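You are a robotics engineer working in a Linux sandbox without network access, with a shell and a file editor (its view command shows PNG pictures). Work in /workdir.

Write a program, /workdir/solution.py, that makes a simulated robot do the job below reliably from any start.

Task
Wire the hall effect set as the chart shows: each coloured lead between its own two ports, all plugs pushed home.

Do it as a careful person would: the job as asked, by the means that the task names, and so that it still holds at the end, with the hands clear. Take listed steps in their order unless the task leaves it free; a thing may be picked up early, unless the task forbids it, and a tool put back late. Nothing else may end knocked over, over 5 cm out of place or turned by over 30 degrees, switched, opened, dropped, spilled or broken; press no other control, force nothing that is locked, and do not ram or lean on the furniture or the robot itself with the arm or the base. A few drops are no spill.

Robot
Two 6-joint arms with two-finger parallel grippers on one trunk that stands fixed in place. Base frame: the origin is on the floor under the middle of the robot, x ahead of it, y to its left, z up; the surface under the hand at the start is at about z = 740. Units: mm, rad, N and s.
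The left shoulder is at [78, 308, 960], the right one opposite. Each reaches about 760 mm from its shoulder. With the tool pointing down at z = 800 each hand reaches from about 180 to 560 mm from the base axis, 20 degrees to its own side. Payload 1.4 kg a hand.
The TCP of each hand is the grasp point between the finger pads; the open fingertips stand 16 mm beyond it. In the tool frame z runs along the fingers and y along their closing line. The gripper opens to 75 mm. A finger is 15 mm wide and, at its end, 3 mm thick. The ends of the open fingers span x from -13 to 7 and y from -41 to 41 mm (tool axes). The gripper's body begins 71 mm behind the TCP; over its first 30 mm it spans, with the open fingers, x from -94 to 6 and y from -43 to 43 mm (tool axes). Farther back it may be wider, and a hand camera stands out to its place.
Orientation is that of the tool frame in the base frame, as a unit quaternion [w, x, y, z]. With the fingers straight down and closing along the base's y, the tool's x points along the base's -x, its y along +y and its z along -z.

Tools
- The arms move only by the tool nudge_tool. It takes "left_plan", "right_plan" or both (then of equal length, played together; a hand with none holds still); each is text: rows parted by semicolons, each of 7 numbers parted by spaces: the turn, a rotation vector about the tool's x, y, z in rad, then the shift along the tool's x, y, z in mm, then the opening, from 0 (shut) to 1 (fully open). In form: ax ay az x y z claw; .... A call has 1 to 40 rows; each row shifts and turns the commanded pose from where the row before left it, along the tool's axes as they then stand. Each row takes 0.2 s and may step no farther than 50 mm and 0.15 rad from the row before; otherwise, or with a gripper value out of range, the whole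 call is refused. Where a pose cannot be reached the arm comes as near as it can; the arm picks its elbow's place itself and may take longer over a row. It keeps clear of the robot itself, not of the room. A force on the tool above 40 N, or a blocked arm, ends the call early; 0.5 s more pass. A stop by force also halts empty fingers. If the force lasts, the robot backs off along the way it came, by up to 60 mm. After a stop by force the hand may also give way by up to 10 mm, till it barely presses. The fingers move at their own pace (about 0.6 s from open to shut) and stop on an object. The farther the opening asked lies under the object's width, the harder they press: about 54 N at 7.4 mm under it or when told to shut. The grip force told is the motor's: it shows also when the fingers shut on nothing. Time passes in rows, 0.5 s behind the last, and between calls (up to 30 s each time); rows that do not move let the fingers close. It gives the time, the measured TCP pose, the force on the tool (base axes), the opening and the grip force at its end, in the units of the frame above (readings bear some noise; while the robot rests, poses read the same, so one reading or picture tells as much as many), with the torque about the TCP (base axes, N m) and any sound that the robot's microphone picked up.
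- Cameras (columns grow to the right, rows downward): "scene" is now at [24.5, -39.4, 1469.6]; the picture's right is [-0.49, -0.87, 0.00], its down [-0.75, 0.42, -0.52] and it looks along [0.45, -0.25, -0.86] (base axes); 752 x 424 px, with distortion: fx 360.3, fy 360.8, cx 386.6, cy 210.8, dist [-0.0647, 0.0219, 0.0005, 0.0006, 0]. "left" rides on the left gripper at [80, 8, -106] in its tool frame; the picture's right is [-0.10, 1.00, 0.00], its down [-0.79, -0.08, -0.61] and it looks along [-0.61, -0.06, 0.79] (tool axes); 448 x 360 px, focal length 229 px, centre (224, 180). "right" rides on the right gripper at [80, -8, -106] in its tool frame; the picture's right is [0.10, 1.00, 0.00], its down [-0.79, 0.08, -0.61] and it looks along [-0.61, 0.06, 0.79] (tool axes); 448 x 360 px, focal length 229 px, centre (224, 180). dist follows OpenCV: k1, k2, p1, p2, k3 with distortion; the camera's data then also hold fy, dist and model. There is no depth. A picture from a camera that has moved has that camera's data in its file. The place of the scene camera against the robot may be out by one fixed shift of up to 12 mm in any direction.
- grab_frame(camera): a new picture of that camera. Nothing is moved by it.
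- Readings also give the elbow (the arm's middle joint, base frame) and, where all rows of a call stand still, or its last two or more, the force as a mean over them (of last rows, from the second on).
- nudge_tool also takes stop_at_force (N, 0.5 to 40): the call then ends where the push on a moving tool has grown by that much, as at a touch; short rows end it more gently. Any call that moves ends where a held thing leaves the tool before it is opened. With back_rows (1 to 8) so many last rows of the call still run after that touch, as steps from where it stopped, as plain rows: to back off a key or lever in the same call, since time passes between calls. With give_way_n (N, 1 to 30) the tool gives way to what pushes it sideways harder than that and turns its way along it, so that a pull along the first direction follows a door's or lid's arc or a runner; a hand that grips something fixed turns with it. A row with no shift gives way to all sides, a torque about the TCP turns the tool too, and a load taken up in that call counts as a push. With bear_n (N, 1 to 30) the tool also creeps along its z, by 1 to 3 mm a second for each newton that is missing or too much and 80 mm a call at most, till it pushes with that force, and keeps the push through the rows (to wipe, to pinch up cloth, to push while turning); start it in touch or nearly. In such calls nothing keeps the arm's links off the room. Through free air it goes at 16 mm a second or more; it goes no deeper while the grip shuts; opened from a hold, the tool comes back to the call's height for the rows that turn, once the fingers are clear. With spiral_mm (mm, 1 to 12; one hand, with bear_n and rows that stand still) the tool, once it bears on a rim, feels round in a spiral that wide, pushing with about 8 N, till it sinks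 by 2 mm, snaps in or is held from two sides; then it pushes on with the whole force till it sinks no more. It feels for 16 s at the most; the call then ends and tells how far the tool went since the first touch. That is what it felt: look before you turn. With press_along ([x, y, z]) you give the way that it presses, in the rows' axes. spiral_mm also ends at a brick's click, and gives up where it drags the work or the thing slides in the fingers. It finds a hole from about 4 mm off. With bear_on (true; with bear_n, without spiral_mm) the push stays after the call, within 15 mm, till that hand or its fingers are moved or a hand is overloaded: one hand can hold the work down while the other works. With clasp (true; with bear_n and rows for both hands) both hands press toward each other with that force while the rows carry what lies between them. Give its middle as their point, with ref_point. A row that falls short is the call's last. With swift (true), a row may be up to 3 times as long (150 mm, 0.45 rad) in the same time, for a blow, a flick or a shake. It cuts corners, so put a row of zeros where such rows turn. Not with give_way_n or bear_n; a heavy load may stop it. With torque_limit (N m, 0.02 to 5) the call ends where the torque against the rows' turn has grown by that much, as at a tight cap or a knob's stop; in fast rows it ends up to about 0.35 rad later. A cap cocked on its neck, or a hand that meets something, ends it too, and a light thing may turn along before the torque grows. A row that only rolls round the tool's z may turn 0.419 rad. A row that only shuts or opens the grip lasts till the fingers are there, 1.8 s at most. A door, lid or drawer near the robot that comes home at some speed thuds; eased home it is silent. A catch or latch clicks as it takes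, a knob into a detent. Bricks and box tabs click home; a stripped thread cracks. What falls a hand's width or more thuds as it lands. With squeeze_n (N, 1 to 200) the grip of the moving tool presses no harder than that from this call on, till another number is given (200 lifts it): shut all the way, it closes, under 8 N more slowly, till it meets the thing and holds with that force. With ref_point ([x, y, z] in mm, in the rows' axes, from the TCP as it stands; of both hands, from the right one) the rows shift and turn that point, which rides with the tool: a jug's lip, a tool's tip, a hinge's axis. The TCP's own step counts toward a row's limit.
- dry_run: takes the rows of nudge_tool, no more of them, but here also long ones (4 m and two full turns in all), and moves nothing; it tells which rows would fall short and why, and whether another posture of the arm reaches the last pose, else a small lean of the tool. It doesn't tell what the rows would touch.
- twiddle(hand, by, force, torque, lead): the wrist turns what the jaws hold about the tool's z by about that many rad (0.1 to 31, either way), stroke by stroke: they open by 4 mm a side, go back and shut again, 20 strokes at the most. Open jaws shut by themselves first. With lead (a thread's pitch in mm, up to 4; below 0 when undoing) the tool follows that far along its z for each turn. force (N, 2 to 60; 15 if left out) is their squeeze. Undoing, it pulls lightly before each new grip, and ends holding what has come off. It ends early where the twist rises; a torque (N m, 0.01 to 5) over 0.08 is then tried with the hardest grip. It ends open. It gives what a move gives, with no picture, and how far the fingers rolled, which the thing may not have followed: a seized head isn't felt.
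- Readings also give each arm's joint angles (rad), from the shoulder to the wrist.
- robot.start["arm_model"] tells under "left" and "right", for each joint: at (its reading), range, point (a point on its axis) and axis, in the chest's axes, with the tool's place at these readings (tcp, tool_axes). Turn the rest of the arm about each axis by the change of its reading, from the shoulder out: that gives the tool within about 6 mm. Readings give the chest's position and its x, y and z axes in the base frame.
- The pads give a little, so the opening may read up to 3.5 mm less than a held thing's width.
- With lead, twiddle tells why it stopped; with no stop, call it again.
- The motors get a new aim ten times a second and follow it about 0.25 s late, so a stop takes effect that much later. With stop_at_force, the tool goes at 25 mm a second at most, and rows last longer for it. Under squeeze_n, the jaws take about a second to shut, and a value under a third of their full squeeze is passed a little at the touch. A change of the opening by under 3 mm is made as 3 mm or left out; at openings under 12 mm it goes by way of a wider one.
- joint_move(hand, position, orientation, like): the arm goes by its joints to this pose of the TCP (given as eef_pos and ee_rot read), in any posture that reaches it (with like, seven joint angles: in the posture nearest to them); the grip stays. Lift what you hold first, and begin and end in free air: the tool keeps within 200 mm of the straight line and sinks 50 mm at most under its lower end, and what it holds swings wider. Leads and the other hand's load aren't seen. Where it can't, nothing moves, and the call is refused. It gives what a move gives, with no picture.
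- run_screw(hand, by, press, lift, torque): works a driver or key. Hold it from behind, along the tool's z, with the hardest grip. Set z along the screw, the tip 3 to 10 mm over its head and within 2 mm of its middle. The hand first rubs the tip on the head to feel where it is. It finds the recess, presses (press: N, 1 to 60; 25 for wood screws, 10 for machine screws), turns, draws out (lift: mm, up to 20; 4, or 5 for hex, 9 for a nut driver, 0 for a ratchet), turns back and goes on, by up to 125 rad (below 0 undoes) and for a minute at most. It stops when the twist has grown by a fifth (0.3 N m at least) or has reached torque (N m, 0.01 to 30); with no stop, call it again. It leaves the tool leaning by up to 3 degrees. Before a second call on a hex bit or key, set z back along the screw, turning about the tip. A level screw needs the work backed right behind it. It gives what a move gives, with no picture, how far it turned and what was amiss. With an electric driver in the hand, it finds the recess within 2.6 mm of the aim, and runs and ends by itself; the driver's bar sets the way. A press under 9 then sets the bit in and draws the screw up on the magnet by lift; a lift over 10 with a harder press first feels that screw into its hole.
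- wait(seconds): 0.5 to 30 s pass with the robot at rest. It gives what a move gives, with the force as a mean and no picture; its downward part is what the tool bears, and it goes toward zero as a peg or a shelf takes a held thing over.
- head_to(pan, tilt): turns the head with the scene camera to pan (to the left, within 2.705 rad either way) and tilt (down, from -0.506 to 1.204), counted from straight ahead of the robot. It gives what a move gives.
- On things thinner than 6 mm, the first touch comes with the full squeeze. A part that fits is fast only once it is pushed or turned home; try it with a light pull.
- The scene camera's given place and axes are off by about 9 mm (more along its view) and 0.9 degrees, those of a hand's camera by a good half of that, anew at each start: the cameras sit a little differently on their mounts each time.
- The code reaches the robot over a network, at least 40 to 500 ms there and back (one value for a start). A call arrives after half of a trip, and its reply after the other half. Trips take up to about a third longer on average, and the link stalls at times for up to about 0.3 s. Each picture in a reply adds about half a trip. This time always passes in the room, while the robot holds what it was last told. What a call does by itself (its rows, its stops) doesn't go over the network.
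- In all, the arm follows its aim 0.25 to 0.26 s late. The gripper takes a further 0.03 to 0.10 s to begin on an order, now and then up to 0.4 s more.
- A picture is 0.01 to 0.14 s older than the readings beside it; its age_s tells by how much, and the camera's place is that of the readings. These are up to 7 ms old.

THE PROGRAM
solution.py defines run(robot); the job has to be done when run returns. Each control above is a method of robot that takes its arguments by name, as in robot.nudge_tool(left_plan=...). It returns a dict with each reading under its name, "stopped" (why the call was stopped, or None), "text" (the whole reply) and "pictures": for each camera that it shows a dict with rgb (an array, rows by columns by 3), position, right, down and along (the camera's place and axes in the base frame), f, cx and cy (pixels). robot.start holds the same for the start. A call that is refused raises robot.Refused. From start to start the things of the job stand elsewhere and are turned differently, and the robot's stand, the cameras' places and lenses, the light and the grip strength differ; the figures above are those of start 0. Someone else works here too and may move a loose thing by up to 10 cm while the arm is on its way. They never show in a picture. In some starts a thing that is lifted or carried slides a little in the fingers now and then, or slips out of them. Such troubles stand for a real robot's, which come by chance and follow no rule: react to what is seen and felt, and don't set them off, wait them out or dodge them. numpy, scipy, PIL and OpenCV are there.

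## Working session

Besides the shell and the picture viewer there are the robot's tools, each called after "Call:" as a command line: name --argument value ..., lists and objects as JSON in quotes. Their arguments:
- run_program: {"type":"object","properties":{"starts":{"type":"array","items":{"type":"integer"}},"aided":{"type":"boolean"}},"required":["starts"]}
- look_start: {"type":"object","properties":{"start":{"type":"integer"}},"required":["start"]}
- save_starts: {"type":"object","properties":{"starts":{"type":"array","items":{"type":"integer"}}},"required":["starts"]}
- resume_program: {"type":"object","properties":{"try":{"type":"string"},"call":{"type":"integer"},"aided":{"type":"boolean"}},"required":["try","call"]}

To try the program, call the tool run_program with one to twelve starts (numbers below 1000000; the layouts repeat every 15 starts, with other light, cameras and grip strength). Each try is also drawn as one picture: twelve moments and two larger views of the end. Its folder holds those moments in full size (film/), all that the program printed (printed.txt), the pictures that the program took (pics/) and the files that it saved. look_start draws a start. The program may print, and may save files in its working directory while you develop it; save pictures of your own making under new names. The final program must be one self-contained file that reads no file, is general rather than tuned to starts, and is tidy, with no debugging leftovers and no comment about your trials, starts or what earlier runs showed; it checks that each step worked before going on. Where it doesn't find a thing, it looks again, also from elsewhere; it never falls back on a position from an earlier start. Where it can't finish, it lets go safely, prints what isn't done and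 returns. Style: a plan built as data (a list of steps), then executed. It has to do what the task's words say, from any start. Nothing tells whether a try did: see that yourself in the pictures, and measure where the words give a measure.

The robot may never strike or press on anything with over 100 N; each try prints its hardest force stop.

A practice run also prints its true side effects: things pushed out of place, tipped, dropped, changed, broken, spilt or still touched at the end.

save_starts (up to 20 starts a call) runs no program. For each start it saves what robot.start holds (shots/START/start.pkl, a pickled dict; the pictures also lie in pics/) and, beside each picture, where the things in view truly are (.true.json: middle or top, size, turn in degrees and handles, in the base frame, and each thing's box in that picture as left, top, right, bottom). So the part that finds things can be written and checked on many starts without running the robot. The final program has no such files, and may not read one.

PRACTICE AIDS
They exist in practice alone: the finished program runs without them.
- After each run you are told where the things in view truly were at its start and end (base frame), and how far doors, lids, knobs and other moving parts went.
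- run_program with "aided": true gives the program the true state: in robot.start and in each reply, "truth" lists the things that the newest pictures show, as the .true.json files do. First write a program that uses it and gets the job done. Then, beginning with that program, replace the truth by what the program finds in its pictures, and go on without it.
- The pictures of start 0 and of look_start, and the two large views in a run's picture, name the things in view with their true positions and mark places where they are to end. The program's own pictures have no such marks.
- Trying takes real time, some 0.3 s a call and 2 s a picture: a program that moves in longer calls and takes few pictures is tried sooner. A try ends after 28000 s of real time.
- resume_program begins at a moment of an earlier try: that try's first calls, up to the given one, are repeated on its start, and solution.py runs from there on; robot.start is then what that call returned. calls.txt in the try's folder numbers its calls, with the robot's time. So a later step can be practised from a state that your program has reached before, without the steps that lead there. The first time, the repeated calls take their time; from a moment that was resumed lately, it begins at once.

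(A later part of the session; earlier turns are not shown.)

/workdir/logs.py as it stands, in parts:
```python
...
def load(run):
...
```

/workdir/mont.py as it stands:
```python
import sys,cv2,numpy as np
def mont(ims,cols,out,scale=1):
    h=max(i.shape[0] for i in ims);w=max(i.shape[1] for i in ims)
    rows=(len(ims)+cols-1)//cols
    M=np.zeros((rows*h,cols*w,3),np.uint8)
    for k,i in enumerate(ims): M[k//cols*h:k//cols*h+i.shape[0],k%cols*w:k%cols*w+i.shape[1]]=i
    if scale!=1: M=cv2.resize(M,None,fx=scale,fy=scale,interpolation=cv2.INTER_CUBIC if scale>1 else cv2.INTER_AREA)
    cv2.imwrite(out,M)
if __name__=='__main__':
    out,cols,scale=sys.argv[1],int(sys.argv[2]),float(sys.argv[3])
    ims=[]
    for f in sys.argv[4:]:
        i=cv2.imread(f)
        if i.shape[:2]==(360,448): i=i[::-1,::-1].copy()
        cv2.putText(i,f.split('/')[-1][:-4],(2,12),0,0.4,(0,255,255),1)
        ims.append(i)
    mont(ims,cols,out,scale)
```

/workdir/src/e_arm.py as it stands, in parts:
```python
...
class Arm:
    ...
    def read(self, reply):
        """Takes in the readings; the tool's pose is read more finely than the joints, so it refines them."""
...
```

```bash
cd /workdir; cat src/g_job.py | tail -n +381; cat src/h_run.py
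```

```text
        self.bring(*self.rising(), grip.tool(CARRY_HEIGHT - 15), grip.tool(14), speed=170)
        self.touch_table(grip)
        self.release(grip)

    def release(self, grip):
        self.arm.grip(grip.opening)
        self.arm.move(grip.tool(35), speed=120, rest=0)
        self.laid.append(grip.piece.plug())

    def insert(self, port):
        """Brings the held plug to a port, feels for the hole and pushes it home; lays it down anew if that fails."""
        arm, taken, misses, bias = self.arm, self.held, [], np.zeros(2)
        reach = roll_for(arm, taken, port)
        if reach:
            self.approach(port, reach[0])
        for number in range(TRIES_FOR_PORT):
            reach = reach and self.look_at_plug(taken, 0.41 * (number > 1)) and roll_for(arm, self.held, port)
            if not reach:
                break
            roll, as_taken = reach[0], (arm.tool[:3, :3] @ (apply(self.held, PIN) - apply(taken, PIN)))[1:]
            shift = likeliest_shift([(0.0, 1.0), (as_taken, 0.4 / (1 + np.sum(as_taken ** 2) / 16))],
                                    [self.pin_in(port, tool)[1:] for tool in misses])
            way = PIN_WAYS[self.jams.count(port) % len(PIN_WAYS)]
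            way_in = [aimed(self.held, port, roll, depth, shift + bias + [0, over]) for depth, over in way]
            self.bring(*way_in, speed=70)
            self.standing.add(port)
            arm.move(aimed(self.held, port, roll, 3, shift + bias), speed=45, rest=0)
            tool, off = arm.tool, shift - self.pin_in(port)[1:]
            bias += 0.7 * np.clip(off, -5, 5) * (np.abs(off) > 1.2)
            arm.sounds.clear()
            met = self.shove(port, roll, 3)
            if met < 11 and self.sinks_in(port, roll, met):
                if self.seat(port, roll, (3,)):
                    return
                self.approach(port, roll)
            else:
                misses.append(tool)
                taken = felt_at(self.held, arm.mount, met) if 2.5 < abs(met + 0.5) < 8 else taken
                arm.relax()
                self.bring(shifted(arm.tool, -AHEAD * 18), aimed(self.held, port, roll, -27), speed=90)
                self.standing.remove(port)
        self.lay_aside(port)
        raise Trouble(f"the plug did not go into port {PORT_NAMES[port]} as it was held")

    def regrip(self, port, gap):
        """Takes hold of the rear end of a plug that stands in a port, gap mm short of home; gives the hand's roll."""
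        self.park()
        lying, options = Plug(self.colour_of(port), [-120, PORTS[port, 1], SLEEVE_RADIUS], 0), []
        for grip in (Grip(arm, lying, tilt) for arm in self.arms for tilt in (0.5, 0.6)):
            grip.along -= 6
            held = grip.held() @ pose(UP * 3)
            if reach := roll_for(grip.arm, held, port):
                options.append((grip.cost + reach[1], grip, held, reach[0]))
        if not options:
            raise Trouble(f"no hand reaches port {PORT_NAMES[port]}")
        _, self.grip, self.held, roll = min(options, key=lambda option: option[0])
        arm, around = self.arm, aimed(self.held, port, roll, PIN_DEPTH - gap)
        arm.opening = 23.0
        arm.move(shifted(around, [-30, 0, 90]), shifted(around, turn([roll, 0, 0]) @ [-8, 0, 32]))
        arm.move(around, speed=70)
        arm.grip(0)
        if arm.width < Plug.widths[0]:
            self.let_go(roll)
            if port not in self.gaps(TRIOS[port // 3]):
                self.standing.discard(port)
                self.filled.discard(port)
            raise Trouble(f"the fingers found no plug in port {PORT_NAMES[port]}")
        arm.sounds.clear()
        return roll

    def reseat(self, port):
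        """Grips anew a plug that stands in a port short of home, and pushes it home.

        One that jams is taken out and inserted the other way round the cord that it has pinched. If it jams again,
        it is laid down, and that cord's lead is unplugged to be wired later.
        """
        self.inspected = set()
        if self.seat(port, self.regrip(port, 5.0), PULLING_FORCES):
            return
        self.jams.append(port)
        if self.jams.count(port) % len(PIN_WAYS):
            self.insert(port)
        else:
            self.lay_aside(port)
            self.clear(port)

    def clear(self, port):
        """Unplugs the nearer end of the lead whose cord most likely lies across a port."""
        self.survey(self.colour_of(port))
        signs = self.seen.in_front_of(port)

        def unlikeliness(other):
            colour = self.colour_of(other)
            return abs(PORTS[other, 1] - PORTS[port, 1]) / 200 - signs[colour] + 0.6 * self.unplugged.count(colour)

        suspects = self.filled.difference(self.chart[self.colour_of(port)])
        if suspects:
            other = min(suspects, key=unlikeliness)
            self.unplugged.append(self.colour_of(other))
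            self.unplug(other)
            self.lay_aside(other)

    def start_over(self, port):
        """Unplugs a lead whose other end cannot be got in, and lifts it clear so that it untwists and lies anew."""
        colour = self.colour_of(port)
        self.setbacks[colour] = 0
        self.survey(colour)
        self.unplug(port)
        for action, argument in self.plan_lift(self.grip, self.chart[colour]) or [(self.lay_aside, port)]:
            action(argument)

    def unplug(self, port):
        self.inspected = set()
        roll = self.regrip(port, 1.5)
        self.filled.remove(port)
        self.standing.add(port)
        self.take_out(port, roll, PULLING_FORCES)

    def lay_aside(self, port):
        """Lays the held plug down where it can be taken to its port again."""
        self.set_down(next(self.settings_down(self.grip, port), self.grip))

    def press_again(self, port, gap):
        """Grips anew a plug that has snapped in, and pushes it the rest of the way."""
        roll = self.regrip(port, gap + 1.5)
        for force in SEATING_FORCES[:3]:
            self.shove(port, roll, force, WIGGLE)
            if self.arm.was_stopped_by("force"):
                break
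        self.bumped.discard(port)
        self.let_go(roll)

    def approach(self, port, roll):
        before = aimed(self.held, port, roll, -27)
        self.bring(*self.rising(), shifted(before, [-18, 0, 45]), before, speed=190)

    def look_at_plug(self, taken, least_fit):
        """Looks at the sockets and at how the plug sits in the fingers; false if it sits unclearly or has slid."""
        view, hidden = self.arm.look(self.open_ports(), empty=False)
        ground = np.median(view.rgb[table_mask(view, hidden)], axis=0)
        seen, fit = fit_held_plug(view.moved(self.arm.mount), ground, self.grip.piece.colour, taken)
        self.held = seen if fit > 0.26 else taken
        return self.arm.width > Plug.widths[0] and max(fit, 0) >= least_fit

    def pin_in(self, port, tool=None):
        """Where the tip of the held plug's pin is, or was at another pose of the tool, from the mouth of a port."""
        return apply((self.arm.tool if tool is None else tool) @ self.held, PIN) - PORTS[port]

    def shove(self, port, roll, force, wiggle=None):
        """Pushes the held plug toward a port (below 0: pulls it), perhaps wiggling it; gives the pin's depth."""
        leans = [(0, 0)]
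        if wiggle:
            leans += [*(wiggle * heading(angle)[:2] for angle in np.arange(9) * math.pi / 4), (0, 0)]
        (depth, *shift), way = self.pin_in(port), np.sign(force)
        tools = [aimed(self.held, port, roll, depth + 3 * way, shift, (dip - SAG * force, yaw)) for dip, yaw in leans]
        try:
            self.arm.press(tools, AHEAD * way, abs(force), apply(self.held, PIN))
        except Trouble:
            force = 3 * way
        if self.arm.was_stopped_by("force", "hand on"):
            self.bumped.add(port)
        return self.pin_in(port)[0] - GIVE * force

    def sinks_in(self, port, roll, met):
        """Whether the pin, which met something at that depth, gives way to a push, as it does only in the hole."""
        depth = self.shove(port, roll, 11)
        if 0.4 < depth - met < 2.5 and depth < 8:
            depth = self.shove(port, roll, 13, WIDE_WIGGLE)
        return depth - met > 2.5 or depth > 8 or self.arm.has_heard("snap")

    def seat(self, port, roll, pulls):
        """Pushes a plug home and lets go of it (true) or, if it does not snap in, takes it out again (false)."""
        if not self.push_home(port, roll):
            self.take_out(port, roll, pulls)
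            return False
        self.standing.remove(port)
        self.filled.add(port)
        self.let_go(roll)
        return True

    def take_out(self, port, roll, pulls):
        if not self.pull_out(port, roll, pulls):
            self.let_go(roll)
            raise Trouble(f"the plug stands in port {PORT_NAMES[port]} short of home")
        self.standing.remove(port)

    def push_home(self, port, roll):
        """Pushes harder and harder until the plug snaps in, and then once more; gives whether it did.

        It gives up where the hand is overloaded, or has lost its hold and goes on beyond home without a snap.
        """
        for force in SEATING_FORCES:
            depth = self.shove(port, roll, force, WIGGLE)
            if self.arm.has_heard("snap"):
                self.shove(port, roll, min(force, 22), WIGGLE)
                return True
            if depth > PIN_DEPTH + 6 or self.arm.was_stopped_by("force"):
                break
        return False

    def pull_out(self, port, roll, forces):
        """Pulls harder and harder until the hand comes away; gives whether it did so with the plug."""
        self.arm.relax()
        start = self.pin_in(port)[0]
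        for force in forces:
            if self.shove(port, roll, -force, WIGGLE) < start - 12:
                self.arm.relax()
                return self.is_holding()
        return False

    def let_go(self, roll):
        self.held = None
        self.arm.relax()
        self.arm.grip(23.0)
        self.arm.move(shifted(self.arm.tool, turn([roll, 0, 0]) @ [-14, 0, 32]), speed=100, rest=0)

    def recover(self):
        """Opens the fingers; what they hold, unless it sticks in a port, is first put back or else straight down."""
        taken = self.standing | self.filled
        if self.is_holding() and all(np.linalg.norm(self.pin_in(port) - AHEAD * 12) > 16 for port in taken):
            self.mishaps.append(self.grip.piece)
            with contextlib.suppress(Trouble):
                self.set_down(self.grip)
            below = self.grip.moved_to(self.grip.piece.at(self.arm.tool[:3, 3]))
            if self.is_holding() and below.is_possible(self.filled):
                with contextlib.suppress(Trouble):
                    self.set_down(below)
        if self.grip and self.arm.opening == 0:
            self.arm.grip(22.0)

    # the steps of the plan

    def work_on(self, colour, loops=()):
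        """Does the next thing for a lead; if that fails, says why and lets go safely."""
        self.tries += 1
        try:
            for action, argument in self.next_actions(colour, loops):
                action(argument)
        except Trouble as trouble:
            print(f"{colour} lead: {trouble}")
            self.setbacks[colour] += len(self.open_ports(colour)) == 1
            self.recover()

    def reorder(self, rank):
        """Sorts the leads from this rank on; gives those that are still to be wired, with their loose plugs."""
        waiting = [colour for colour in self.order[rank:] if self.open_ports(colour)]
        if not waiting:
            return []
        survey = Survey(next(self.scene_views())[0])
        plugs = {colour: survey.plugs(colour)[:len(self.open_ports(colour))] for colour in waiting}
        order = best_order(plugs, self.chart, self.wired)
        self.order[rank:] = [*order, *(colour for colour in self.order[rank:] if colour not in order)]
        return [(colour, plugs[colour]) for colour in order]

    def choose_lead(self, rank):
        """Settles which lead comes next, and first stows any that would get trapped under the coming loops."""
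        coming = []
        for colour, plugs in self.reorder(rank):
            may_move = not self.anchors(colour) and self.stowed.count(colour) < TRIES_TO_STOW
            if may_move and gets_trapped(plugs, self.loops, coming):
                self.stowed.append(colour)
                self.work_on(colour, coming)
                self.freed.discard(colour)
                return self.choose_lead(rank)
            coming.append(self.chart[colour])

    def wire(self, rank):
        """Works on a lead until both its plugs are home."""
        for _ in range(TRIES_FOR_LEAD):
            if self.open_ports(self.order[rank]) and self.tries < TRIES_IN_ALL:
                self.work_on(self.order[rank])

    def gaps(self, ports):
        """How far the plugs in neighbouring ports stand out beyond the deepest of them, where that is seen clearly."""
        arm = self.arms[int(PORTS[ports[0], 1] < 0)]
        seen = {port: [] for port in ports if port in self.filled | self.standing}
        self.park()
        way_in = [-60, 0, 40]
        for beyond in (72, 52, 62, 90):
            tool = looking_along(arm, arm.outward * (np.abs(PORTS[ports, 1]).max() + beyond))
            if any(len(gaps) < 2 for gaps in seen.values()) and arm.can_move(shifted(tool, way_in), tool):
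                arm.opening = 15.0
                arm.move(shifted(tool, way_in), tool)
                (view, _), way_in = arm.look([]), UP * 0
                outs = {port: out for port in seen if (out := standing_out(view, port)) is not None}
                deepest = [out for out in outs.values() if out < min(outs.values()) + 0.8]
                for port, out in outs.items():
                    seen[port].append(out - min(np.mean(deepest), 3.0))
        return {port: np.median(gaps) for port, gaps in seen.items() if gaps}

    def inspect(self, ports):
        """Looks whether the plugs in neighbouring ports are fully home, and pushes those in doubt once more."""
        if self.inspected.issuperset(ports):
            return
        gaps = self.gaps(ports)
        doubtful = [port for port in ports
                    if port in self.filled and (port in self.bumped or gaps.get(port, math.inf) > DOUBTFUL_GAP)]
        for port in doubtful:
            self.press_again(port, max(gaps.get(port, 2.0), 1.0))
        for port, gap in (self.gaps(ports) if doubtful else gaps).items():
            if port in self.filled and gap > OPEN_GAP:
                print(f"The plug in port {PORT_NAMES[port]} stands {gap:.1f} mm short of home.")
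                self.filled.remove(port)
                self.standing.add(port)
        self.inspected.update(ports)

    def report(self):
        if self.chart is None:
            print("Not done: no lead is wired.")
        for colour in COLOURS if self.chart else []:
            for port in self.open_ports(colour):
                print(f"Not done: the {colour} lead is not plugged into port {PORT_NAMES[port]}.")


# ---------------------------------------------------------------- the plan

PASSES = 4
Step = collections.namedtuple("Step", "name action arguments is_vital", defaults=((), False))


def make_plan(job):
    """The job as a list of steps. Wiring and inspecting are repeated; they do nothing where all is well."""
    plan = [Step("find the set and read its chart", job.find_set, is_vital=True)]
    plan += [Step(f"calibrate the {arm.side} arm", job.calibrate, (arm,), is_vital=True) for arm in job.arms]
    for _ in range(PASSES):
        for rank in range(len(COLOURS)):
            plan += [Step(f"choose lead {rank + 1}", job.choose_lead, (rank,)),
                     Step(f"wire lead {rank + 1}", job.wire, (rank,))]
        plan += [Step(f"inspect the plugs from port {PORT_NAMES[trio[0]]} on", job.inspect, (trio,)) for trio in TRIOS]
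    return plan


def perform(job, step):
    """Carries out a step, and if it fails, lets go safely and tries once more; gives whether it worked."""
    for _ in range(2):
        try:
            step.action(*step.arguments)
            return True
        except Exception as trouble:
            print(f"Could not {step.name}: {trouble!r}")
            with contextlib.suppress(Trouble, job.robot.Refused):
                job.recover()
    return False


def run(robot):
    job = Job(robot)
    for step in make_plan(job):
        if not perform(job, step) and step.is_vital:
            break
    perform(job, Step("take the hands clear", job.park))
    job.report()
```

```bash
cd /workdir; cat src/f_plan.py; cat pv.py logs.py b.sh; ls runs | tail -30
```

```text
# ---------------------------------------------------------------- choosing grips and places

BEST_TILT, PLUG_TILTS, CORD_TILTS = 0.5, (0.5, 0.6, 0.4, 0.7, 0.3), (0.25, 0.45)
PIN = AHEAD * PIN_TIP
PIN_DEPTH = PIN_TIP - SLEEVE_END
DROOP = 1.0                   # mm by which a plug sinks in the fingers once it is lifted
NEAREST_CAMERA = 196.0        # mm ahead of the trunk's axis that a low hand's camera has to stay


def hand_is_clear(tool, opening, filled, margin=4.0):
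    """Whether the hand keeps off the boxes and off the plugs in the filled ports."""
    shares = np.linspace(0, 1, 6)[:, None, None]
    lower = np.vstack([FINGER_END[:4], FINGER_ROOT[:4]])
    upper = np.vstack([FINGER_END[[6, 7, 4, 5]], FINGER_ROOT[[7, 5, 6, 4]]])
    finger = (lower * shares + upper * (1 - shares)).reshape(-1, 3)
    camera = grid([62, 98], [-24, 24], [-122, -90])
    x, y, z = apply(tool, np.vstack([on_finger(finger, opening, 1), on_finger(finger, opening, -1), PALM, camera])).T
    sample_card = 45 * ((np.abs(y) < 25) & (x > 25))
    boxes = (x > -margin) & (np.abs(y) < ROW_END + margin) & (z < BOX_HEIGHT + margin + sample_card)
    plugs = [(np.abs(y - PORTS[port, 1]) < 9) & (x > -75) & (z < PORT_HEIGHT + 9) for port in filled]
    return not (boxes.any() or np.any(plugs))


class Grip:
    """A way for an arm to take a lying plug or cord: from behind, or backward, with the hand on the pin's side."""

    def __init__(self, arm, piece, tilt, backward=False):
        self.arm, self.piece, self.tilt, self.backward = arm, piece, tilt, backward
        self.aside, self.opening, self.risk = 0.0, 2 * piece.radius + 11, 0.0
        if piece.lead:
            self.along, self.cost = 0.0, 4.5 + 2 * tilt + backward + piece.lead / 70
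        else:
            self.along = 5.0 if backward else -14.0 - 15 * max(BEST_TILT - tilt, 0)
            self.cost = 6 * abs(tilt - BEST_TILT) + 1.5 * backward

    def tool(self, raised=0.0):
        """The tool's pose with the fingertips so far over the table."""
        rotation = hand_rotation(self.piece.yaw + math.pi * self.backward, self.tilt)
        x, y, _ = apply(self.piece.frame, [self.along, self.aside, 0])
        return pose([x, y, raised - (rotation @ FINGER_TIP)[2]], rotation)

    def held(self, tool=None):
        """The piece's pose in the tool frame once the fingers, standing on the table, have taken and lifted it."""
        tool = self.tool() if tool is None else shifted(tool, -UP * apply(tool, BETWEEN_TIPS)[2])
        lying = inverse(tool) @ shifted(self.piece.frame, -UP * DROOP)
        axis, side = unit(lying[:3, 0] * [1, 0, 1]), LEFT * np.sign(lying[1, 1])
        return pose(lying[:3, 3] * [1, 0, 1], np.array([axis, side, np.cross(axis, side)]).T)

    def moved_to(self, piece):
        """The grip as it stands when the hand has laid what it holds there."""
        moved = copy.copy(self)
        moved.piece, moved.aside, moved.opening = piece, 0.0, 2 * piece.radius + 9
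        return moved

    def is_possible(self, filled):
        arm = self.arm
        if not hand_is_clear(self.tool(), self.opening, filled):
            return False
        joints = [arm.solve(self.tool(raised)) for raised in (-4, 60)]
        if any(q is None for q in joints):
            return False
        self.cost += 3 * max(1.0 - joints[0][2], 0) + 0.5 * abs(joints[0][5])
        return apply(arm.chain.forward(arm.calibration.reading(joints[0], 0)), arm.mount[:3, 3])[0] > NEAREST_CAMERA

    def avoid(self, view, shares, slop):
        """Shifts and narrows the grip away from other cords; gives the risk of pinching one that remains."""
        alongs, asides, radius = np.arange(-34, 35.0), np.arange(-22, 23.0), self.piece.radius
        points = grid(alongs, asides, [CORD_RADIUS + 0.5 - self.piece.position[2]]).reshape(len(alongs), len(asides), 3)
        around = clutter(view, shares, self.piece, points, slop)

        def finger_risk(under, way, gap):
            swept = (way * asides > radius) * np.clip((gap + 2 - way * asides) / slop + 1, 0, 1)
            return 10 * np.max(around * under * swept) + 6 * math.exp((radius - gap) / 1.7) + 0.02 * gap

        options, gaps = [], radius + np.array([2.5, 3.5, 5, 7])
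        for shift in (0, -3, -6, 3, 7) if self.backward or self.piece.lead else (0, -3, 3):
            forward = (alongs - self.along - shift) * (-1 if self.backward else 1)
            under = np.clip(np.minimum(forward + 2, 12 - forward) / slop + 1, 0, 1)[:, None]
            sides = [min((finger_risk(under, way, gap), gap) for gap in gaps) for way in (1, -1)]
            options.append((sides[0][0] + sides[1][0] + 0.1 * abs(shift), shift, sides[0][1], sides[1][1]))
        risk, shift, left, right = min(options)
        self.along, self.aside, self.opening = self.along + shift, (left - right) / 2, left + right
        return risk + 3 * around[np.abs(alongs) < 14][:, np.abs(asides) < 3].mean(axis=1).max()


def distinct(grips):
    """The first of these grips for each piece, arm and side."""
    firsts = {}
    for grip in grips:
        firsts.setdefault((grip.piece, grip.arm, grip.backward), grip)
    return firsts.values()


def aimed(held, port, roll, depth, shift=(0.0, 0.0), lean=(0.0, 0.0)):
    """The tool's pose with the held plug's pin so deep in a port, rolled about the pin and leant about its tip."""
    return pose(PORTS[port] + [depth, *shift], turn([0, *lean]) @ turn([roll, 0, 0])) @ pose(-PIN) @ inverse(held)


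def roll_for(arm, held, port):
    """The roll toward its own side with which an arm reaches a port at ease, and its cost; None if it cannot."""
    options = []
    for roll in -arm.outward * np.array([0.0, 0.2, 0.4, 0.55]):
        if 0.24 < held[2, 0] < 0.74 and hand_is_clear(aimed(held, port, roll, PIN_DEPTH), 11, [], 0.0):
            joints = arm.solve(aimed(held, port, roll, PIN_DEPTH + 6))
            if joints is not None and joints[2] > 0.75:
                options.append((4 * abs(roll) + 12 * max(1.1 - joints[2], 0), roll))
    return min(options)[::-1] if options else None


def uncrossed(one, other, port, other_port):
    """Whether two plugs of a lead lie in the order of their ports, so that wiring them twists no loop into the cord."""
    return (one[1] - other[1]) * (PORTS[port, 1] - PORTS[other_port, 1]) > 0


def covering(points, loops):
    """How many cords, wired between these pairs of ports, enclose points of the table or pass close by them."""
    count = np.zeros(points.shape[:-1])
    for ports in loops:
        middle, half = PORTS[ports, 1].mean(), np.ptp(PORTS[ports, 1]) / 2
        reach = math.sqrt(max((CORD_LENGTH / 2) ** 2 - half ** 2, 400))
        back, aside = np.minimum(points[..., 0] + SLEEVE_END - BOOT_END, 0), points[..., 1] - middle
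        count += np.clip(1.3 - (np.hypot(back / reach, aside / half) - 1) * min(half, reach) / 25, 0, 1)
    return count


def gets_trapped(plugs, loops, coming):
    """Whether the coming loops would cover that of a lead's plugs which lies freest of the present ones."""
    points = np.reshape([plug.position for plug in plugs], (-1, 3))
    now, then = (min(covering(points, cords), default=0) for cords in (loops, loops + coming))
    return then > now + 0.5


def haven(ports):
    """The point of the table, beside the outer of a lead's ports, that other leads' loops are least likely to reach."""
    y = max(PORTS[ports, 1], key=abs)
    return np.array([-130, y + math.copysign(40, y), SLEEVE_RADIUS])


def best_order(plugs, chart, wired):
    """The order for the leads with these loose plugs in which the fewest get trapped under the loops of the others."""
    points = {colour: np.array([*(plug.position for plug in lying), haven(chart[colour])])
              for colour, lying in plugs.items()}
    covers = {(colour, other): covering(points[colour], [chart[other]]) for colour in plugs for other in chart}

    def cost(colour, earlier):
        *counts, at_haven = sum((covers[colour, other] for other in earlier), np.zeros(len(points[colour])))
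        trapped = min(min(counts, default=0), 1)
        return trapped * (1 + 1.5 * min(at_haven, 1)) + 0.12 * sum(counts) + 0.05 * at_haven

    return min(itertools.permutations(plugs),
               key=lambda order: sum(cost(colour, [*wired, *order[:rank]]) for rank, colour in enumerate(order)))


def likeliest_shift(guesses, misses):
    """Where on the box's front to put the pin next, from weighted guesses at the hole and the places that missed."""
    shifts = grid(*[np.arange(-8, 8.1, 0.5)] * 2)
    belief = sum(weight * (1 + np.sum(((shifts - guess) / [1.3, 1.8]) ** 2, axis=1) / 4) ** -3
                 for guess, weight in guesses)
    for miss in misses:
        belief *= 1 - 0.9 / (1 + np.exp((np.linalg.norm(shifts - miss, axis=1) - 1.8) / 0.4))
    return shifts[cv2.GaussianBlur(belief.reshape(33, 33), (0, 0), 2.6, borderType=cv2.BORDER_CONSTANT).argmax()]


def felt_at(held, camera, depth):
    """A held plug's pose, corrected along the camera's line of sight where its pin met the box at an unlikely depth."""
    sight = (held[:3, 3] - camera[:3, 3]) * [1, 0, 1]
    return shifted(held, sight * (np.clip(depth, -2.5, 1.0) - depth) / (sight @ held[:3, 0]))


def laying_path(grip, tail, toward):
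    """Tool poses that let the hanging plug down at tail and lay its cord behind it, bending toward a point."""
    arm = grip.arm
    side = math.copysign(1, apply(inverse(tail.frame), toward)[1])
    shoulder = apply(inverse(arm.bench), arm.chain.points[0])
    poses = []
    for height, back, aside, tilt in ((465, 0, 0, 1.2), (420, 0, 0, 1.2), (385, 40, 0, 1.1), (325, 105, 0, 1.0),
                                      (255, 130, 35, 0.8), (175, 100, 90, 0.65)):
        point = apply(tail.frame, [24 - back, side * aside, height - SLEEVE_RADIUS])
        yaw = math.atan2(*(point - shoulder)[1::-1]) * min(height / 420, 1)
        poses.append(pose(point + heading(yaw) * (-45 if grip.backward else 32), hand_rotation(yaw, tilt)))
    return poses


def raising_path(arm, tool):
    """Tool poses that lift a lead straight up from where its plug was taken, as far as the arm reaches."""
    shoulder = apply(inverse(arm.bench), arm.chain.points[0])
    place = tool[:3, 3] * [1, 1, 0]
    yaw = math.atan2(*(place - shoulder)[1::-1])
    stages = ((200, 0.7), (340, 0.95), (465, 1.2))
    poses = [pose(place + UP * height, hand_rotation(yaw, tilt)) for height, tilt in stages]
    return [raised for raised in poses if arm.solve(raised) is not None]


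def looking_along(arm, y):
    """The tool's pose with its camera over the plugs at y, looking along the row toward the other arm."""
    rotation = turn(-LEFT * 0.4) @ hand_rotation(-arm.outward * math.pi / 2, 0.45)
    return pose([-16, y, 104] - (rotation @ arm.mount[:3, 3]) * [1, 1, 0], rotation)


def tethered(point, piece, anchors):
    """The nearest point to which a piece of a lead can go without pulling at an end that is plugged in."""
    for anchor in anchors:
        point = anchor + (point - anchor) * min(1.0, (CORD_LENGTH - 25 - piece.lead) / np.linalg.norm(point - anchor))
    return point
# pv.py 035_101:53 ... [colour] : plan views of saved scene pictures with the plugs found
from lib import *
from PIL import Image
def picture(run,n,cam='scene'):
    r,s=run.split('_'); p=f'runs/{r}_start{s}/pics/{int(n):03d}_{cam}'
    d=json.load(open(p+'.json')); d['rgb']=np.array(Image.open(p+'.png').convert('RGB')); return d
def scene(run,n):
    v=View(picture(run,n)); B,s=find_bench(v); return v.moved(inverse(B)@v.frame),B
def plan(v,k=1.5,x0=70,x1=-370,y0=470):
    area=plane_grid(np.array([x0,y0,5.5]),-LEFT,-AHEAD,np.arange(0,2*y0,1/k),np.arange(0,x0-x1,1/k))
    to=lambda p:(int((y0-p[1])*k),int((x0-p[0])*k))
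    return v.project(area),to
if __name__=='__main__':
    ims=[]; cols=[a for a in sys.argv[1:] if ':' not in a] or COLOURS
    for a in sys.argv[1:]:
        if ':' not in a: continue
        run,n=a.split(':'); v,B=scene(run,n); S=Survey(v); px,to=plan(v,1.0)
        im=bgr(sample(v.rgb,px)); sh=(np.nan_to_num(sample(S.shares[cols[0]],px),nan=.15).clip(0,1)*255).astype(np.uint8); sh=np.dstack([sh]*3).copy()
        for c in cols:
            P=S.plugs(c); print(a,c,[(p,round(p.score,2)) for p in P])
            for p in P: cv2.arrowedLine(sh,to(p.position),to(apply(p.frame,PIN)),(0,0,255),1)
        ims+=[im,sh]
    mont(ims,2,'v/a.png')
import pickle,glob
def load(run):
    items=[]
    for name in sorted(glob.glob(run+'/log*.pkl'),key=lambda n:(len(n),n)):
        with open(name,'rb') as f:
            while True:
                try: items.append(pickle.load(f))
                except Exception: break
    if isinstance(items[0],tuple): return items[0]
    return items[0],items[1:]
#!/bin/bash
cd /workdir; cat src/*.py dev/harness.py dev/$1.py > solution.py; python3 -m py_compile solution.py && echo built
048_start98
049_start93
050_start148
050_start149
050_start150
050_start151
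050_start152
050_start153
050_start154
050_start155
050_start156
050_start157
050_start158
050_start159
051_start151
052_start157
053_start157
054_start157
055_start160
055_start161
055_start162
055_start163
055_start164
055_start165
055_start166
055_start167
055_start168
055_start169
055_start170
055_start171
```

```bash
cd /workdir; cat an30.py; cat an29.py | head -40; cat lib.py; grep -l "held back" runs/05[05]_*/printed.txt runs/038_*/printed.txt runs/039_*/printed.txt runs/040_*/printed.txt | while read f; do echo $f; grep "held back" $f; done
```

```text
# outcome of first insertions by where along the plug it was taken
import sys,re,pickle
from lib import *
rows=[]
for run in sys.argv[1:]:
    try: st,LOG=load(run)
    except Exception: continue
    cur=None; calls=[]; last=None
    for l in LOG:
        if l['kind']=='step':
            if l['name']=='insert' and last in('pick','lift_out'): cur=dict(run=run[5:],lift=last=='lift_out',tries=0); rows.append(cur)
            else: cur=None
            last=l['name']
        if l['kind']=='call' and l['name']=='nudge_tool': calls.append(l)
        if cur is None: continue
        if l['kind']=='pic' and 'held0' in l and 'along' not in cur:
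            cur['along']=inverse(l['held0'])[0,3]; cur['tilt']=math.asin(l['held0'][2,0]); d=inverse(l['held0'])@l['held']
            cur['pitch']=math.degrees(math.asin(d[2,0])); cur['fit']=l['fit']; cur['seen']=inverse(l['held'])[0,3]
        if l['kind']=='push': cur['tries']+=1; cur['in']=l['ok']
        if l['kind']=='home' and 'H' not in cur:
            w=[c['reply'].get('stopped') or '' for c in calls[-len(l['seq']):]]
            cur['H']=any('hand on' in s or 'limit' in s for s in w); cur['snap']=any('!' in s for s in l['seq']); cur['port']=l['port']
pickle.dump(rows,open('/tmp/an30.pkl','wb'))
# grip force of a try, and the slip of plugs in the fingers while they are pushed home
import sys,re,numpy as np
from logs import load
for run in sys.argv[1:]:
    try: st,LOG=load(run)
    except Exception: continue
    G={s:[l['reply'][s+'_gripper_force'] for l in LOG if l['kind']=='call' and s+'_gripper_force' in l['reply'] and 8<l['reply'][s+'_grip_width']<11] for s in('left','right')}
    slips=[]; last=None
    for l in LOG:
        if l['kind']=='push': last=l['seq'][0]
        if l['kind']=='home':
            v=[(float(m[1])-int(m[2])) for s in l['seq'] if (m:=re.match(r'\d+W?:([\d.-]+)!?\((-?\d+)\)',s))]
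            if len(v)>1: slips.append(round(v[-1]-v[0]))
    print(run[5:],*[f'{np.median(g):.0f}' for g in G.values() if g],'slips',sorted(slips))
import glob,pickle,json,sys,os
for _f in sorted(glob.glob('/workdir/src/*.py')): exec(compile(open(_f).read(),_f,'exec'))
from mont import mont
np.set_printoptions(suppress=True,linewidth=200,precision=2)
def bgr(a): return np.clip(a[:,:,::-1],0,255).astype(np.uint8).copy()
from logs import load
runs/055_start161/printed.txt
blue lead: the hand is held back by 44 mm
runs/055_start162/printed.txt
green lead: the hand is held back by 17 mm
runs/055_start166/printed.txt
blue lead: the hand is held back by 16 mm
blue lead: the hand is held back by 47 mm
runs/055_start170/printed.txt
blue lead: the hand is held back by 38 mm
runs/038_start113/printed.txt
green lead: the hand is held back by 32 mm
runs/039_start128/printed.txt
blue lead: the hand is held back by 72 mm
runs/040_start139/printed.txt
blue lead: the hand is held back by 39 mm
runs/040_start141/printed.txt
green lead: the hand is held back by 23 mm
runs/040_start146/printed.txt
green lead: the hand is held back by 17 mm
green lead: the hand is held back by 18 mm
```

```bash
cd /workdir; cat dev/harness.py | head -150; python3 - <<'E'
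from logs import load
st,LOG=load('runs/055_start161')
import collections
print(collections.Counter(l['kind'] for l in LOG))
for l in LOG:
    if l['kind']=='step' : print({k:(str(v)[:80]) for k,v in l.items()}); break
for l in LOG:
    if l['kind']=='pic' and l.get('cam')=='scene': print({k:(str(v)[:60]) for k,v in l.items()}); break
E
```

```text
import pickle, time, sys
np.set_printoptions(suppress=True, linewidth=200, precision=2)
LOG = []
FILES = [open('log.pkl', 'wb')]
def flush(keep=0):
    while len(LOG) > keep:
        if FILES[-1].tell() > 25e6: FILES[-1].close(); FILES.append(open(f'log{len(FILES)}.pkl', 'wb'))
        pickle.dump(LOG.pop(0), FILES[-1])
    FILES[-1].flush()
HOME = {}
def watch(spy):
    job = JOBS[-1] if JOBS else None
    if not (job and job.bench is not None and spy.truth): return
    for t in spy.truth:
        if not t['name'].endswith(' plug'): continue
        p = apply(inverse(job.bench), t['centre'])
        for port in job.filled:
            colour = next(c for c in COLOURS if port in job.chart[c])
            if t['name'].startswith(colour) and abs(p[1] - PORTS[port, 1]) < 22 and abs(p[2] - 35) < 12 and p[0] > -50:
                if HOME.get(port) != t['centre'][0]:
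                    if port in HOME or t['centre'][0] % 50 != 43: print(f'    MOVED #{spy.calls} {colour} {PORT_NAMES[port]} {HOME.get(port)} -> {t["centre"]}')
                    HOME[port] = t['centre'][0]
JOBS = []
_init = Job.__init__
def init(self, robot): _init(self, robot); JOBS.append(self)
Job.__init__ = init
def note(kind, **kw): flush(6); LOG.append(dict(kind=kind, **kw))
class Spy:
    def __init__(self, robot):
        self.robot, self.start, self.Refused = robot, robot.start, robot.Refused; self.time = 0; self.calls = 0; self.job = None; self.truth = robot.start.get('truth'); pickle.dump(robot.start, FILES[0])
    def __getattr__(self, name):
        def call(**kw):
            r = getattr(self.robot, name)(**kw); self.calls += 1
            self.time = r.get('time', self.time); self.truth = r.get('truth', self.truth)
            if name == 'grab_frame': self.pic = r['pictures'][kw['camera']]; note('pic', cam=kw['camera'], pic=self.pic, truth=r.get('truth'), call=self.calls, time=self.time)
            else: note('call', name=name, kw=kw, call=self.calls, time=self.time, reply={k: v for k, v in r.items() if k != 'pictures'})
            watch(self)
            for line in r.get('text', '').splitlines():
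                if line.startswith('heard') and 'snap' not in line: print('   ', self.calls, line)
            if r.get('stopped') and 'blocked' not in r['stopped']: print('   ', self.calls, r['stopped'][:100])
            return r
        return call
_look = Arm.look
def look(self, *a, **k):
    before = self.tool; e0 = self.calibration.errors.copy(); d0 = self.calibration.doubt.copy()
    v, h = _look(self, *a, **k)
    LOG[-1].update(q=self.q.copy(), c=self.command.copy(), width=self.width, frame=v.frame, tool=self.tool, before=before, mount=self.mount, bench=self.bench, bench0=self.calibration.bench, sockets=self.sockets, errors=self.calibration.errors.copy(), e0=e0, d0=d0, args=(a, k))
    return v, h
Arm.look = look
_follow = Arm.follow
def follow(self, path, rest=1):
    q0, c0, j0, lag = self.q.copy(), self.command.copy(), self.joints, {w: l.copy() for w, l in self.lag.items()}
    n = self.robot.calls
    _follow(self, path, rest)
    if self.robot.calls > n + 2: print(f'    astray #{n + 1} {self.side} now', difference(self.chain.forward(self.joints), self.chain.forward(path[-1]))[:3].round(0))
    note('move', side=self.side, q0=q0, c0=c0, j0=j0, lag=lag, path=np.array(path), q=self.q.copy(), c=self.command.copy(), joints=self.joints, rest=rest, time=self.reply['time'],
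         err=difference(self.chain.forward(self.joints), self.chain.forward(path[-1])))
Arm.follow = follow
def save(robot): flush()
def truth_of(job):
    a = job.arm; T = [t for t in (job.robot.truth or []) if t['name'] == job.grip.piece.colour + ' plug']
    if not T: return None
    tcp = a.chain.forward(a.q)[:3, 3]; t = min(T, key=lambda t: np.linalg.norm(np.array(t['centre']) - tcp))
    return t['centre'], t['yaw'], t.get('tilt')
def traced(name):
    f = getattr(Job, name)
    def g(self, *a, **k):
        d = a[0]
        if isinstance(d, Grip): d = f'{d.arm.side} {d.piece} tilt {d.tilt} back {d.backward} cost {d.cost:.1f}' + f' lead {d.piece.lead:.0f} plug {d.piece.plug().position[:2].round()}' * bool(d.piece.lead)
        elif isinstance(d, list): d = d[0][:3, 3]
        print(f'[{self.robot.time:.0f} #{self.robot.calls}] {name} {d}'); note('step', name=name, arg=str(d), call=self.robot.calls, time=self.robot.time)
        r = f(self, *a, **k)
        if name == 'pick' and (self.grip.risk > 2 or self.grip.piece.lead): print(f'    held risk {self.grip.risk:.1f} width {self.arm.width}')
        return r
    setattr(Job, name, g)
for _n in ('pick', 'lift_out', 'set_down', 'draw_out', 'insert', 'reseat', 'press_again', 'clear', 'start_over'): traced(_n)
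FIT = []
_fit = fit_held_plug
def fit_held_plug(view, ground, colour, held):
    r = _fit(view, ground, colour, held); FIT[:] = r; return r
_measure = Job.look_at_plug
def look_at_plug(self, taken, least):
    r = _measure(self, taken, least); d = inverse(taken) @ FIT[0]
    for l in LOG[-1:]:
        if l['kind'] == 'pic': l.update(held0=taken.copy(), held=self.held.copy(), colour=self.grip.piece.colour, true=truth_of(self), fit=FIT[1])
    LOOK[:] = [f'#{self.robot.calls} fit {FIT[1]:.2f} pitch {math.degrees(math.asin(d[2, 0])):.0f} pin {(apply(d, PIN) - PIN).round(1)} sock {len(self.arm.sockets)}']
    if not (r and roll_for(self.arm, self.held, 5 if self.arm.outward > 0 else 6)): print('    look', *LOOK, truth_of(self) or '', self.arm.width)
    return r
Job.look_at_plug = look_at_plug
SEQ, LOOK, TOUCH = [], [], []
_shove = Job.shove
def shove(self, port, roll, force, wiggle=None):
    TOUCH[:] = self.pin_in(port), truth_of(self)
    d = _shove(self, port, roll, force, wiggle)
    if force == 3 and d >= 11: print('    nothing met', PORT_NAMES[port], d)
    SEQ.append(f"{force}{'W' if wiggle == WIDE_WIGGLE else ''}:{d:.1f}" + '!' * bool(self.arm.has_heard('snap')) + (f"({(truth_of(self)[0][0] - 18) % 50 - 25:.0f})" if truth_of(self) else ''))
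    return d
Job.shove = shove
_sinks = Job.sinks_in
def sinks_in(self, port, roll, met):
    t0, tr0 = TOUCH; SEQ[:] = SEQ[-1:]
    r = _sinks(self, port, roll, met)
    note('push', port=port, side=self.arm.side, roll=roll, touch=t0, true0=tr0, seq=list(SEQ), ok=r, true1=truth_of(self), colour=self.grip.piece.colour, held=self.held.copy(), call=self.robot.calls)
    print('    try', PORT_NAMES[port], *LOOK, 'roll', abs(roll), 'touch', t0.round(1), tr0 or '', *SEQ, 'IN' if r else 'miss'); SEQ.clear()
    return r
Job.sinks_in = sinks_in
_home = Job.push_home
def push_home(self, port, roll):
    r = _home(self, port, roll); print('    home', *SEQ, *['UNSEATED'] * (not r)); note('home', seq=list(SEQ), port=port, colour=self.grip.piece.colour); SEQ.clear()
    return r
Job.push_home = push_home
_pull = Job.pull_out
def pull_out(self, port, roll, forces):
    r = _pull(self, port, roll, forces); print('    pull', *SEQ, 'OUT' if r else 'STAYS', truth_of(self) or ''); SEQ.clear()
    return r
Job.pull_out = pull_out
_report = Job.report
def report(self):
    _report(self); self.robot.job = self
    for v, _ in itertools.islice(self.scene_views(), 1): pass
Job.report = report
_gaps = Job.gaps
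def gaps(self, ports):
    r = _gaps(self, ports); print(f'    gaps #{self.robot.calls}', *[f'{PORT_NAMES[p]} {r[p]:.2f}' if p in r else f'{PORT_NAMES[p]} ?' for p in ports]); return r
Job.gaps = gaps
Counter({'call': 589, 'move': 242, 'pic': 98, 'step': 46, 'push': 25, 'home': 12})
{'kind': 'step', 'name': 'pick', 'arg': 'right white plug at -54, -63, turned 9 tilt 0.5 back False cost 0.8', 'call': '47', 'time': '49.2'}
{'kind': 'pic', 'cam': 'scene', 'pic': "{'position': array([ 4.3300e+01, -2.0000e-01,  1.4787e+03]),", 'truth': "[{'name': 'blue lead', 'centre': [261.0, 218.0, 742.0], 'cor", 'call': '4', 'time': '6.7'}
```

```bash
cd /workdir; cat > an31.py <<'E'
# collect scene pictures before cord grips (and all second-end surveys)
import sys,re,pickle,glob
from lib import *
rows=[]
for run in sorted(sum((glob.glob(f'runs/{p}_*') for p in sys.argv[1:]),[])):
    try: st,LOG=load(run)
    except Exception as e: continue
    printed=open(run+'/printed.txt').read().splitlines()
    filled={}; pic=None
    for l in LOG:
        if l['kind']=='pic' and l['cam']=='scene': pic=l
        if l['kind']=='home' and any('!' in s for s in l['seq']): filled[l['port']]=l['colour']
        if l['kind']=='step' and l['name']=='pick':
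            colour=l['arg'].split()[1]
            ports=[p for p,c in filled.items() if c==colour]
            k=next(i for i,s in enumerate(printed) if f"#{l['call']}] pick" in s)
            after=[]
            for s in printed[k+1:]:
                if '] pick' in s: break
                after.append(s)
            if len(ports)==1:
                rows.append(dict(run=run[5:],call=pic['call'],pic=pic['pic'],truth=pic['truth'],colour=colour,port=ports[0],arg=l['arg'],after=after,cord=' cord ' in l['arg']))
pickle.dump(rows,open('/tmp/an31.pkl','wb'))
print(len(rows),sum(r['cord'] for r in rows))
for i,r in enumerate(rows):
    if r['cord']: print(i,r['run'],r['call'],r['port'],r['arg'],'|',[s for s in r['after'] if 'lead:' in s])
E
python3 an31.py 034 038 050 055
```

```text
427 67
8 034_start89 78 6 right black cord at -220, 81, turned 68 tilt 0.25 back False cost 7.4 lead 100 plug [-185.  164.] | []
9 034_start89 94 6 right black cord at -180, 32, turned 45 tilt 0.25 back False cost 9.0 lead 160 plug [-97. 115.] | ['black lead: the black cord at -188, 40, turned 73 lies too close to another cord']
10 034_start89 100 6 right black cord at -190, -12, turned 122 tilt 0.25 back False cost 11.4 lead 210 plug [-252.   87.] | []
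12 034_start89 122 6 right black cord at -107, 63, turned 7 tilt 0.25 back False cost 7.8 lead 130 plug [ 9. 77.] | ['black lead: the fingers closed to 0.0 mm on the black cord at -108, 76, turned 12']
13 034_start89 133 6 right black cord at -85, 67, turned 15 tilt 0.25 back False cost 8.1 lead 100 plug [ 2. 90.] | ['black lead: the black cord at -85, 67, turned 15 is not there']
27 034_start90 545 5 right yellow cord at -115, 46, turned -0 tilt 0.25 back False cost 12.1 lead 155 plug [ 2. 45.] | ['yellow lead: the yellow cord at -115, 44, turned -0 lies too close to another cord']
28 034_start90 551 5 right yellow cord at -94, 41, turned -28 tilt 0.25 back False cost 12.6 lead 135 plug [  9. -13.] | ["yellow lead: right arm: stopped in row 6 (right hand): the force on the tool changed by as much as was asked; the commanded pose now lies on the row's line, as far along as the tool got", 'yellow lead: no part of it is seen within reach', 'yellow lead: no part of it is seen within reach', 'yellow lead: no part of it is seen within reach', 'yellow lead: no part of it is seen within reach']
30 034_start90 663 5 right yellow cord at -187, -124, turned -54 tilt 0.25 back False cost 7.1 lead 70 plug [-151. -175.] | []
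32 034_start91 79 9 right yellow cord at -136, -155, turned -11 tilt 0.25 back False cost 6.8 lead 70 plug [ -74. -167.] | []
39 034_start91 294 7 right blue cord at -135, -78, turned 38 tilt 0.25 back False cost 6.6 lead 70 plug [-85. -39.] | []
43 034_start92 82 6 left black cord at -124, 16, turned -14 tilt 0.25 back False cost 9.8 lead 60 plug [-71.   3.] | ['black lead: the fingers closed to 0.0 mm on the black cord at -124, 14, turned -14']
44 034_start92 95 6 right black cord at -218, -7, turned 82 tilt 0.25 back False cost 9.7 lead 170 plug [-202.  109.] | []
45 034_start92 113 6 right black cord at -130, -3, turned 23 tilt 0.25 back False cost 8.7 lead 80 plug [-63.  25.] | ['black lead: the hand is held back by 24 mm']
46 034_start92 132 6 left black cord at -95, -10, turned -16 tilt 0.45 back False cost 7.2 lead 60 plug [-43. -25.] | ['black lead: the black cord at -97, -15, turned -16 lies too close to another cord']
47 034_start92 140 6 right black cord at -153, -11, turned 7 tilt 0.25 back False cost 8.1 lead 120 plug [-46.   2.] | ["black lead: right arm: stopped in row 6 (right hand): the force on the tool changed by as much as was asked; the commanded pose now lies on the row's line, as far along as the tool got"]
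48 034_start92 160 6 left black cord at -173, -1, turned -18 tilt 0.25 back False cost 9.0 lead 140 plug [-61. -37.] | ['black lead: the hand is held back by 38 mm']
49 034_start92 179 6 left black cord at -89, 17, turned -34 tilt 0.25 back False cost 7.6 lead 60 plug [-44. -13.] | ['black lead: the black cord at -89, 17, turned -40 cannot be taken as it lies']
64 034_start93 428 7 right blue cord at -187, -113, turned -26 tilt 0.25 back False cost 7.1 lead 60 plug [-139. -137.] | []
66 034_start93 449 7 right blue cord at -202, -232, turned -70 tilt 0.25 back False cost 7.7 lead 90 plug [-174. -308.] | []
67 034_start93 465 7 left blue cord at -215, -105, turned -55 tilt 0.25 back False cost 7.2 lead 100 plug [-164. -179.] | []
73 034_start94 347 8 right white cord at -103, -157, turned -142 tilt 0.25 back True cost 7.9 lead 80 plug [-160. -202.] | ["white lead: right arm: stopped in row 7 (right hand): the force on the tool changed by as much as was asked; the commanded pose now lies on the row's line, as far along as the tool got"]
75 034_start94 421 9 right yellow cord at -194, -186, turned 22 tilt 0.25 back False cost 6.8 lead 70 plug [-136. -162.] | []
90 034_start96 407 7 right blue cord at -155, 13, turned 23 tilt 0.25 back False cost 6.7 lead 70 plug [-97.  37.] | []
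92 034_start96 428 7 right blue cord at -197, -211, turned -71 tilt 0.25 back False cost 7.3 lead 70 plug [-177. -271.] | []
96 034_start97 252 2 left black cord at -218, 81, turned -62 tilt 0.25 back False cost 7.4 lead 120 plug [-168.  -15.] | []
100 034_start97 449 7 right blue cord at -210, -201, turned -65 tilt 0.25 back False cost 7.6 lead 90 plug [-176. -274.] | []
105 034_start98 142 6 right black cord at -208, -70, turned 166 tilt 0.25 back True cost 9.9 lead 210 plug [-321.  -41.] | []
123 038_start112 387 3 right green cord at -200, 124, turned 76 tilt 0.25 back False cost 7.4 lead 100 plug [-179.  211.] | []
130 038_start113 271 3 right green cord at -164, 72, turned 63 tilt 0.25 back False cost 8.8 lead 110 plug [-118.  160.] | ['green lead: the hand is held back by 32 mm']
136 038_start113 436 9 right yellow cord at -137, -31, turned 39 tilt 0.25 back False cost 6.7 lead 60 plug [-95.   3.] | []
142 038_start114 186 3 right green cord at -208, 168, turned 53 tilt 0.25 back False cost 6.8 lead 60 plug [-175.  211.] | []
158 038_start116 294 3 right green cord at -178, 142, turned 89 tilt 0.25 back False cost 7.4 lead 60 plug [-178.  196.] | ['green lead: the green cord at -177, 142, turned 95 lies too close to another cord']
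160 038_start116 305 3 right green cord at -170, 94, turned 101 tilt 0.25 back False cost 8.1 lead 110 plug [-188.  191.] | ['green lead: the fingers closed to 4.9 mm on the green cord at -170, 94, turned 101']
162 038_start116 321 3 right green cord at -181, 142, turned 96 tilt 0.25 back False cost 12.7 lead 60 plug [-187.  195.] | ['green lead: the green cord at -178, 142, turned 96 lies too close to another cord']
167 038_start116 480 7 right blue cord at -169, -143, turned 62 tilt 0.25 back False cost 9.8 lead 100 plug [-126.  -64.] | []
169 038_start116 500 7 right blue cord at -187, -99, turned 19 tilt 0.25 back False cost 8.5 lead 90 plug [-110.  -72.] | []
199 038_start121 251 11 right white cord at -185, -184, turned 47 tilt 0.25 back False cost 6.8 lead 70 plug [-142. -138.] | []
201 038_start121 328 7 right blue cord at -116, -87, turned 65 tilt 0.25 back False cost 7.1 lead 70 plug [-90. -29.] | []
205 038_start122 137 6 left black cord at -125, 20, turned -13 tilt 0.25 back False cost 6.6 lead 60 plug [-72.   8.] | []
211 038_start122 370 3 left green cord at -132, 89, turned -110 tilt 0.25 back False cost 7.7 lead 60 plug [-150.   39.] | []
226 050_start148 322 7 right blue cord at -180, -150, turned -72 tilt 0.25 back False cost 7.1 lead 60 plug [-163. -202.] | []
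242 050_start150 395 11 right white cord at -137, -188, turned 22 tilt 0.25 back False cost 6.7 lead 70 plug [ -79. -165.] | []
246 050_start151 257 9 right yellow cord at -129, -163, turned -13 tilt 0.25 back False cost 6.6 lead 60 plug [ -76. -176.] | []
253 050_start152 150 6 left black cord at -126, 16, turned -11 tilt 0.25 back False cost 7.1 lead 60 plug [-73.   6.] | []
270 050_start154 360 3 right green cord at -197, 121, turned 83 tilt 0.25 back False cost 7.1 lead 90 plug [-187.  201.] | []
280 050_start155 437 7 right blue cord at -128, -58, turned 95 tilt 0.25 back False cost 7.4 lead 70 plug [-133.    4.] | []
290 050_start157 212 6 right black cord at -213, 80, turned 54 tilt 0.25 back False cost 7.0 lead 80 plug [-170.  138.] | []
311 050_start159 318 2 left black cord at -185, 9, turned -91 tilt 0.25 back False cost 7.9 lead 110 plug [-186.  -90.] | []
314 050_start159 355 2 left black cord at -199, 112, turned -58 tilt 0.25 back False cost 6.5 lead 60 plug [-170.   67.] | []
329 055_start161 519 11 right white cord at -181, -202, turned 29 tilt 0.25 back False cost 7.3 lead 60 plug [-134. -175.] | []
331 055_start161 586 7 right blue cord at -126, -78, turned 179 tilt 0.25 back True cost 7.8 lead 80 plug [-198.  -77.] | ['blue lead: the hand is held back by 44 mm']
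337 055_start162 163 6 left black cord at -148, 18, turned -13 tilt 0.25 back False cost 6.9 lead 80 plug [-77.   3.] | []
344 055_start162 396 3 right green cord at -179, 131, turned 95 tilt 0.45 back False cost 7.9 lead 60 plug [-184.  185.] | ['green lead: the green cord at -178, 131, turned 95 lies too close to another cord']
345 055_start162 402 3 right green cord at -174, 91, turned 97 tilt 0.25 back False cost 8.1 lead 100 plug [-185.  181.] | ['green lead: the green cord at -172, 92, turned 97 lies too close to another cord']
347 055_start162 415 3 left green cord at -172, 52, turned 94 tilt 0.25 back True cost 9.7 lead 140 plug [-180.  168.] | ['green lead: the hand is held back by 17 mm']
352 055_start162 522 11 right white cord at -212, -201, turned 54 tilt 0.25 back False cost 7.2 lead 80 plug [-169. -143.] | []
369 055_start165 223 9 right yellow cord at -173, -155, turned 30 tilt 0.25 back False cost 6.6 lead 60 plug [-127. -128.] | []
379 055_start166 348 7 right blue cord at -143, -63, turned -6 tilt 0.25 back False cost 7.2 lead 80 plug [-71. -70.] | ['blue lead: the hand is held back by 16 mm']
380 055_start166 369 7 right blue cord at -123, -74, turned -6 tilt 0.25 back False cost 7.4 lead 80 plug [-52. -81.] | ['blue lead: the hand is held back by 47 mm']
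381 055_start166 388 7 right blue cord at -187, -104, turned 74 tilt 0.25 back False cost 10.0 lead 160 plug [-155.    8.] | []
384 055_start166 413 7 right blue cord at -138, -114, turned 45 tilt 0.25 back False cost 7.7 lead 100 plug [-75. -50.] | []
388 055_start167 142 6 left black cord at -126, 12, turned -10 tilt 0.25 back False cost 6.7 lead 60 plug [-73.   3.] | []
394 055_start167 366 11 right white cord at -201, -246, turned 17 tilt 0.25 back False cost 7.2 lead 110 plug [-106. -217.] | []
407 055_start169 386 11 right white cord at -106, -133, turned 39 tilt 0.25 back False cost 7.1 lead 60 plug [-64. -99.] | []
415 055_start170 370 7 right blue cord at -189, -77, turned 14 tilt 0.25 back False cost 7.4 lead 70 plug [-128.  -61.] | ['blue lead: the hand is held back by 38 mm']
417 055_start170 394 7 right blue cord at -124, -104, turned -173 tilt 0.25 back True cost 8.6 lead 110 plug [-223. -116.] | ['blue lead: the blue cord at -124, -104, turned -173 is not there']
418 055_start170 400 7 right blue cord at -151, -76, turned 88 tilt 0.25 back False cost 8.9 lead 60 plug [-150.  -22.] | ['blue lead: the blue cord at -152, -76, turned 94 lies too close to another cord']
```

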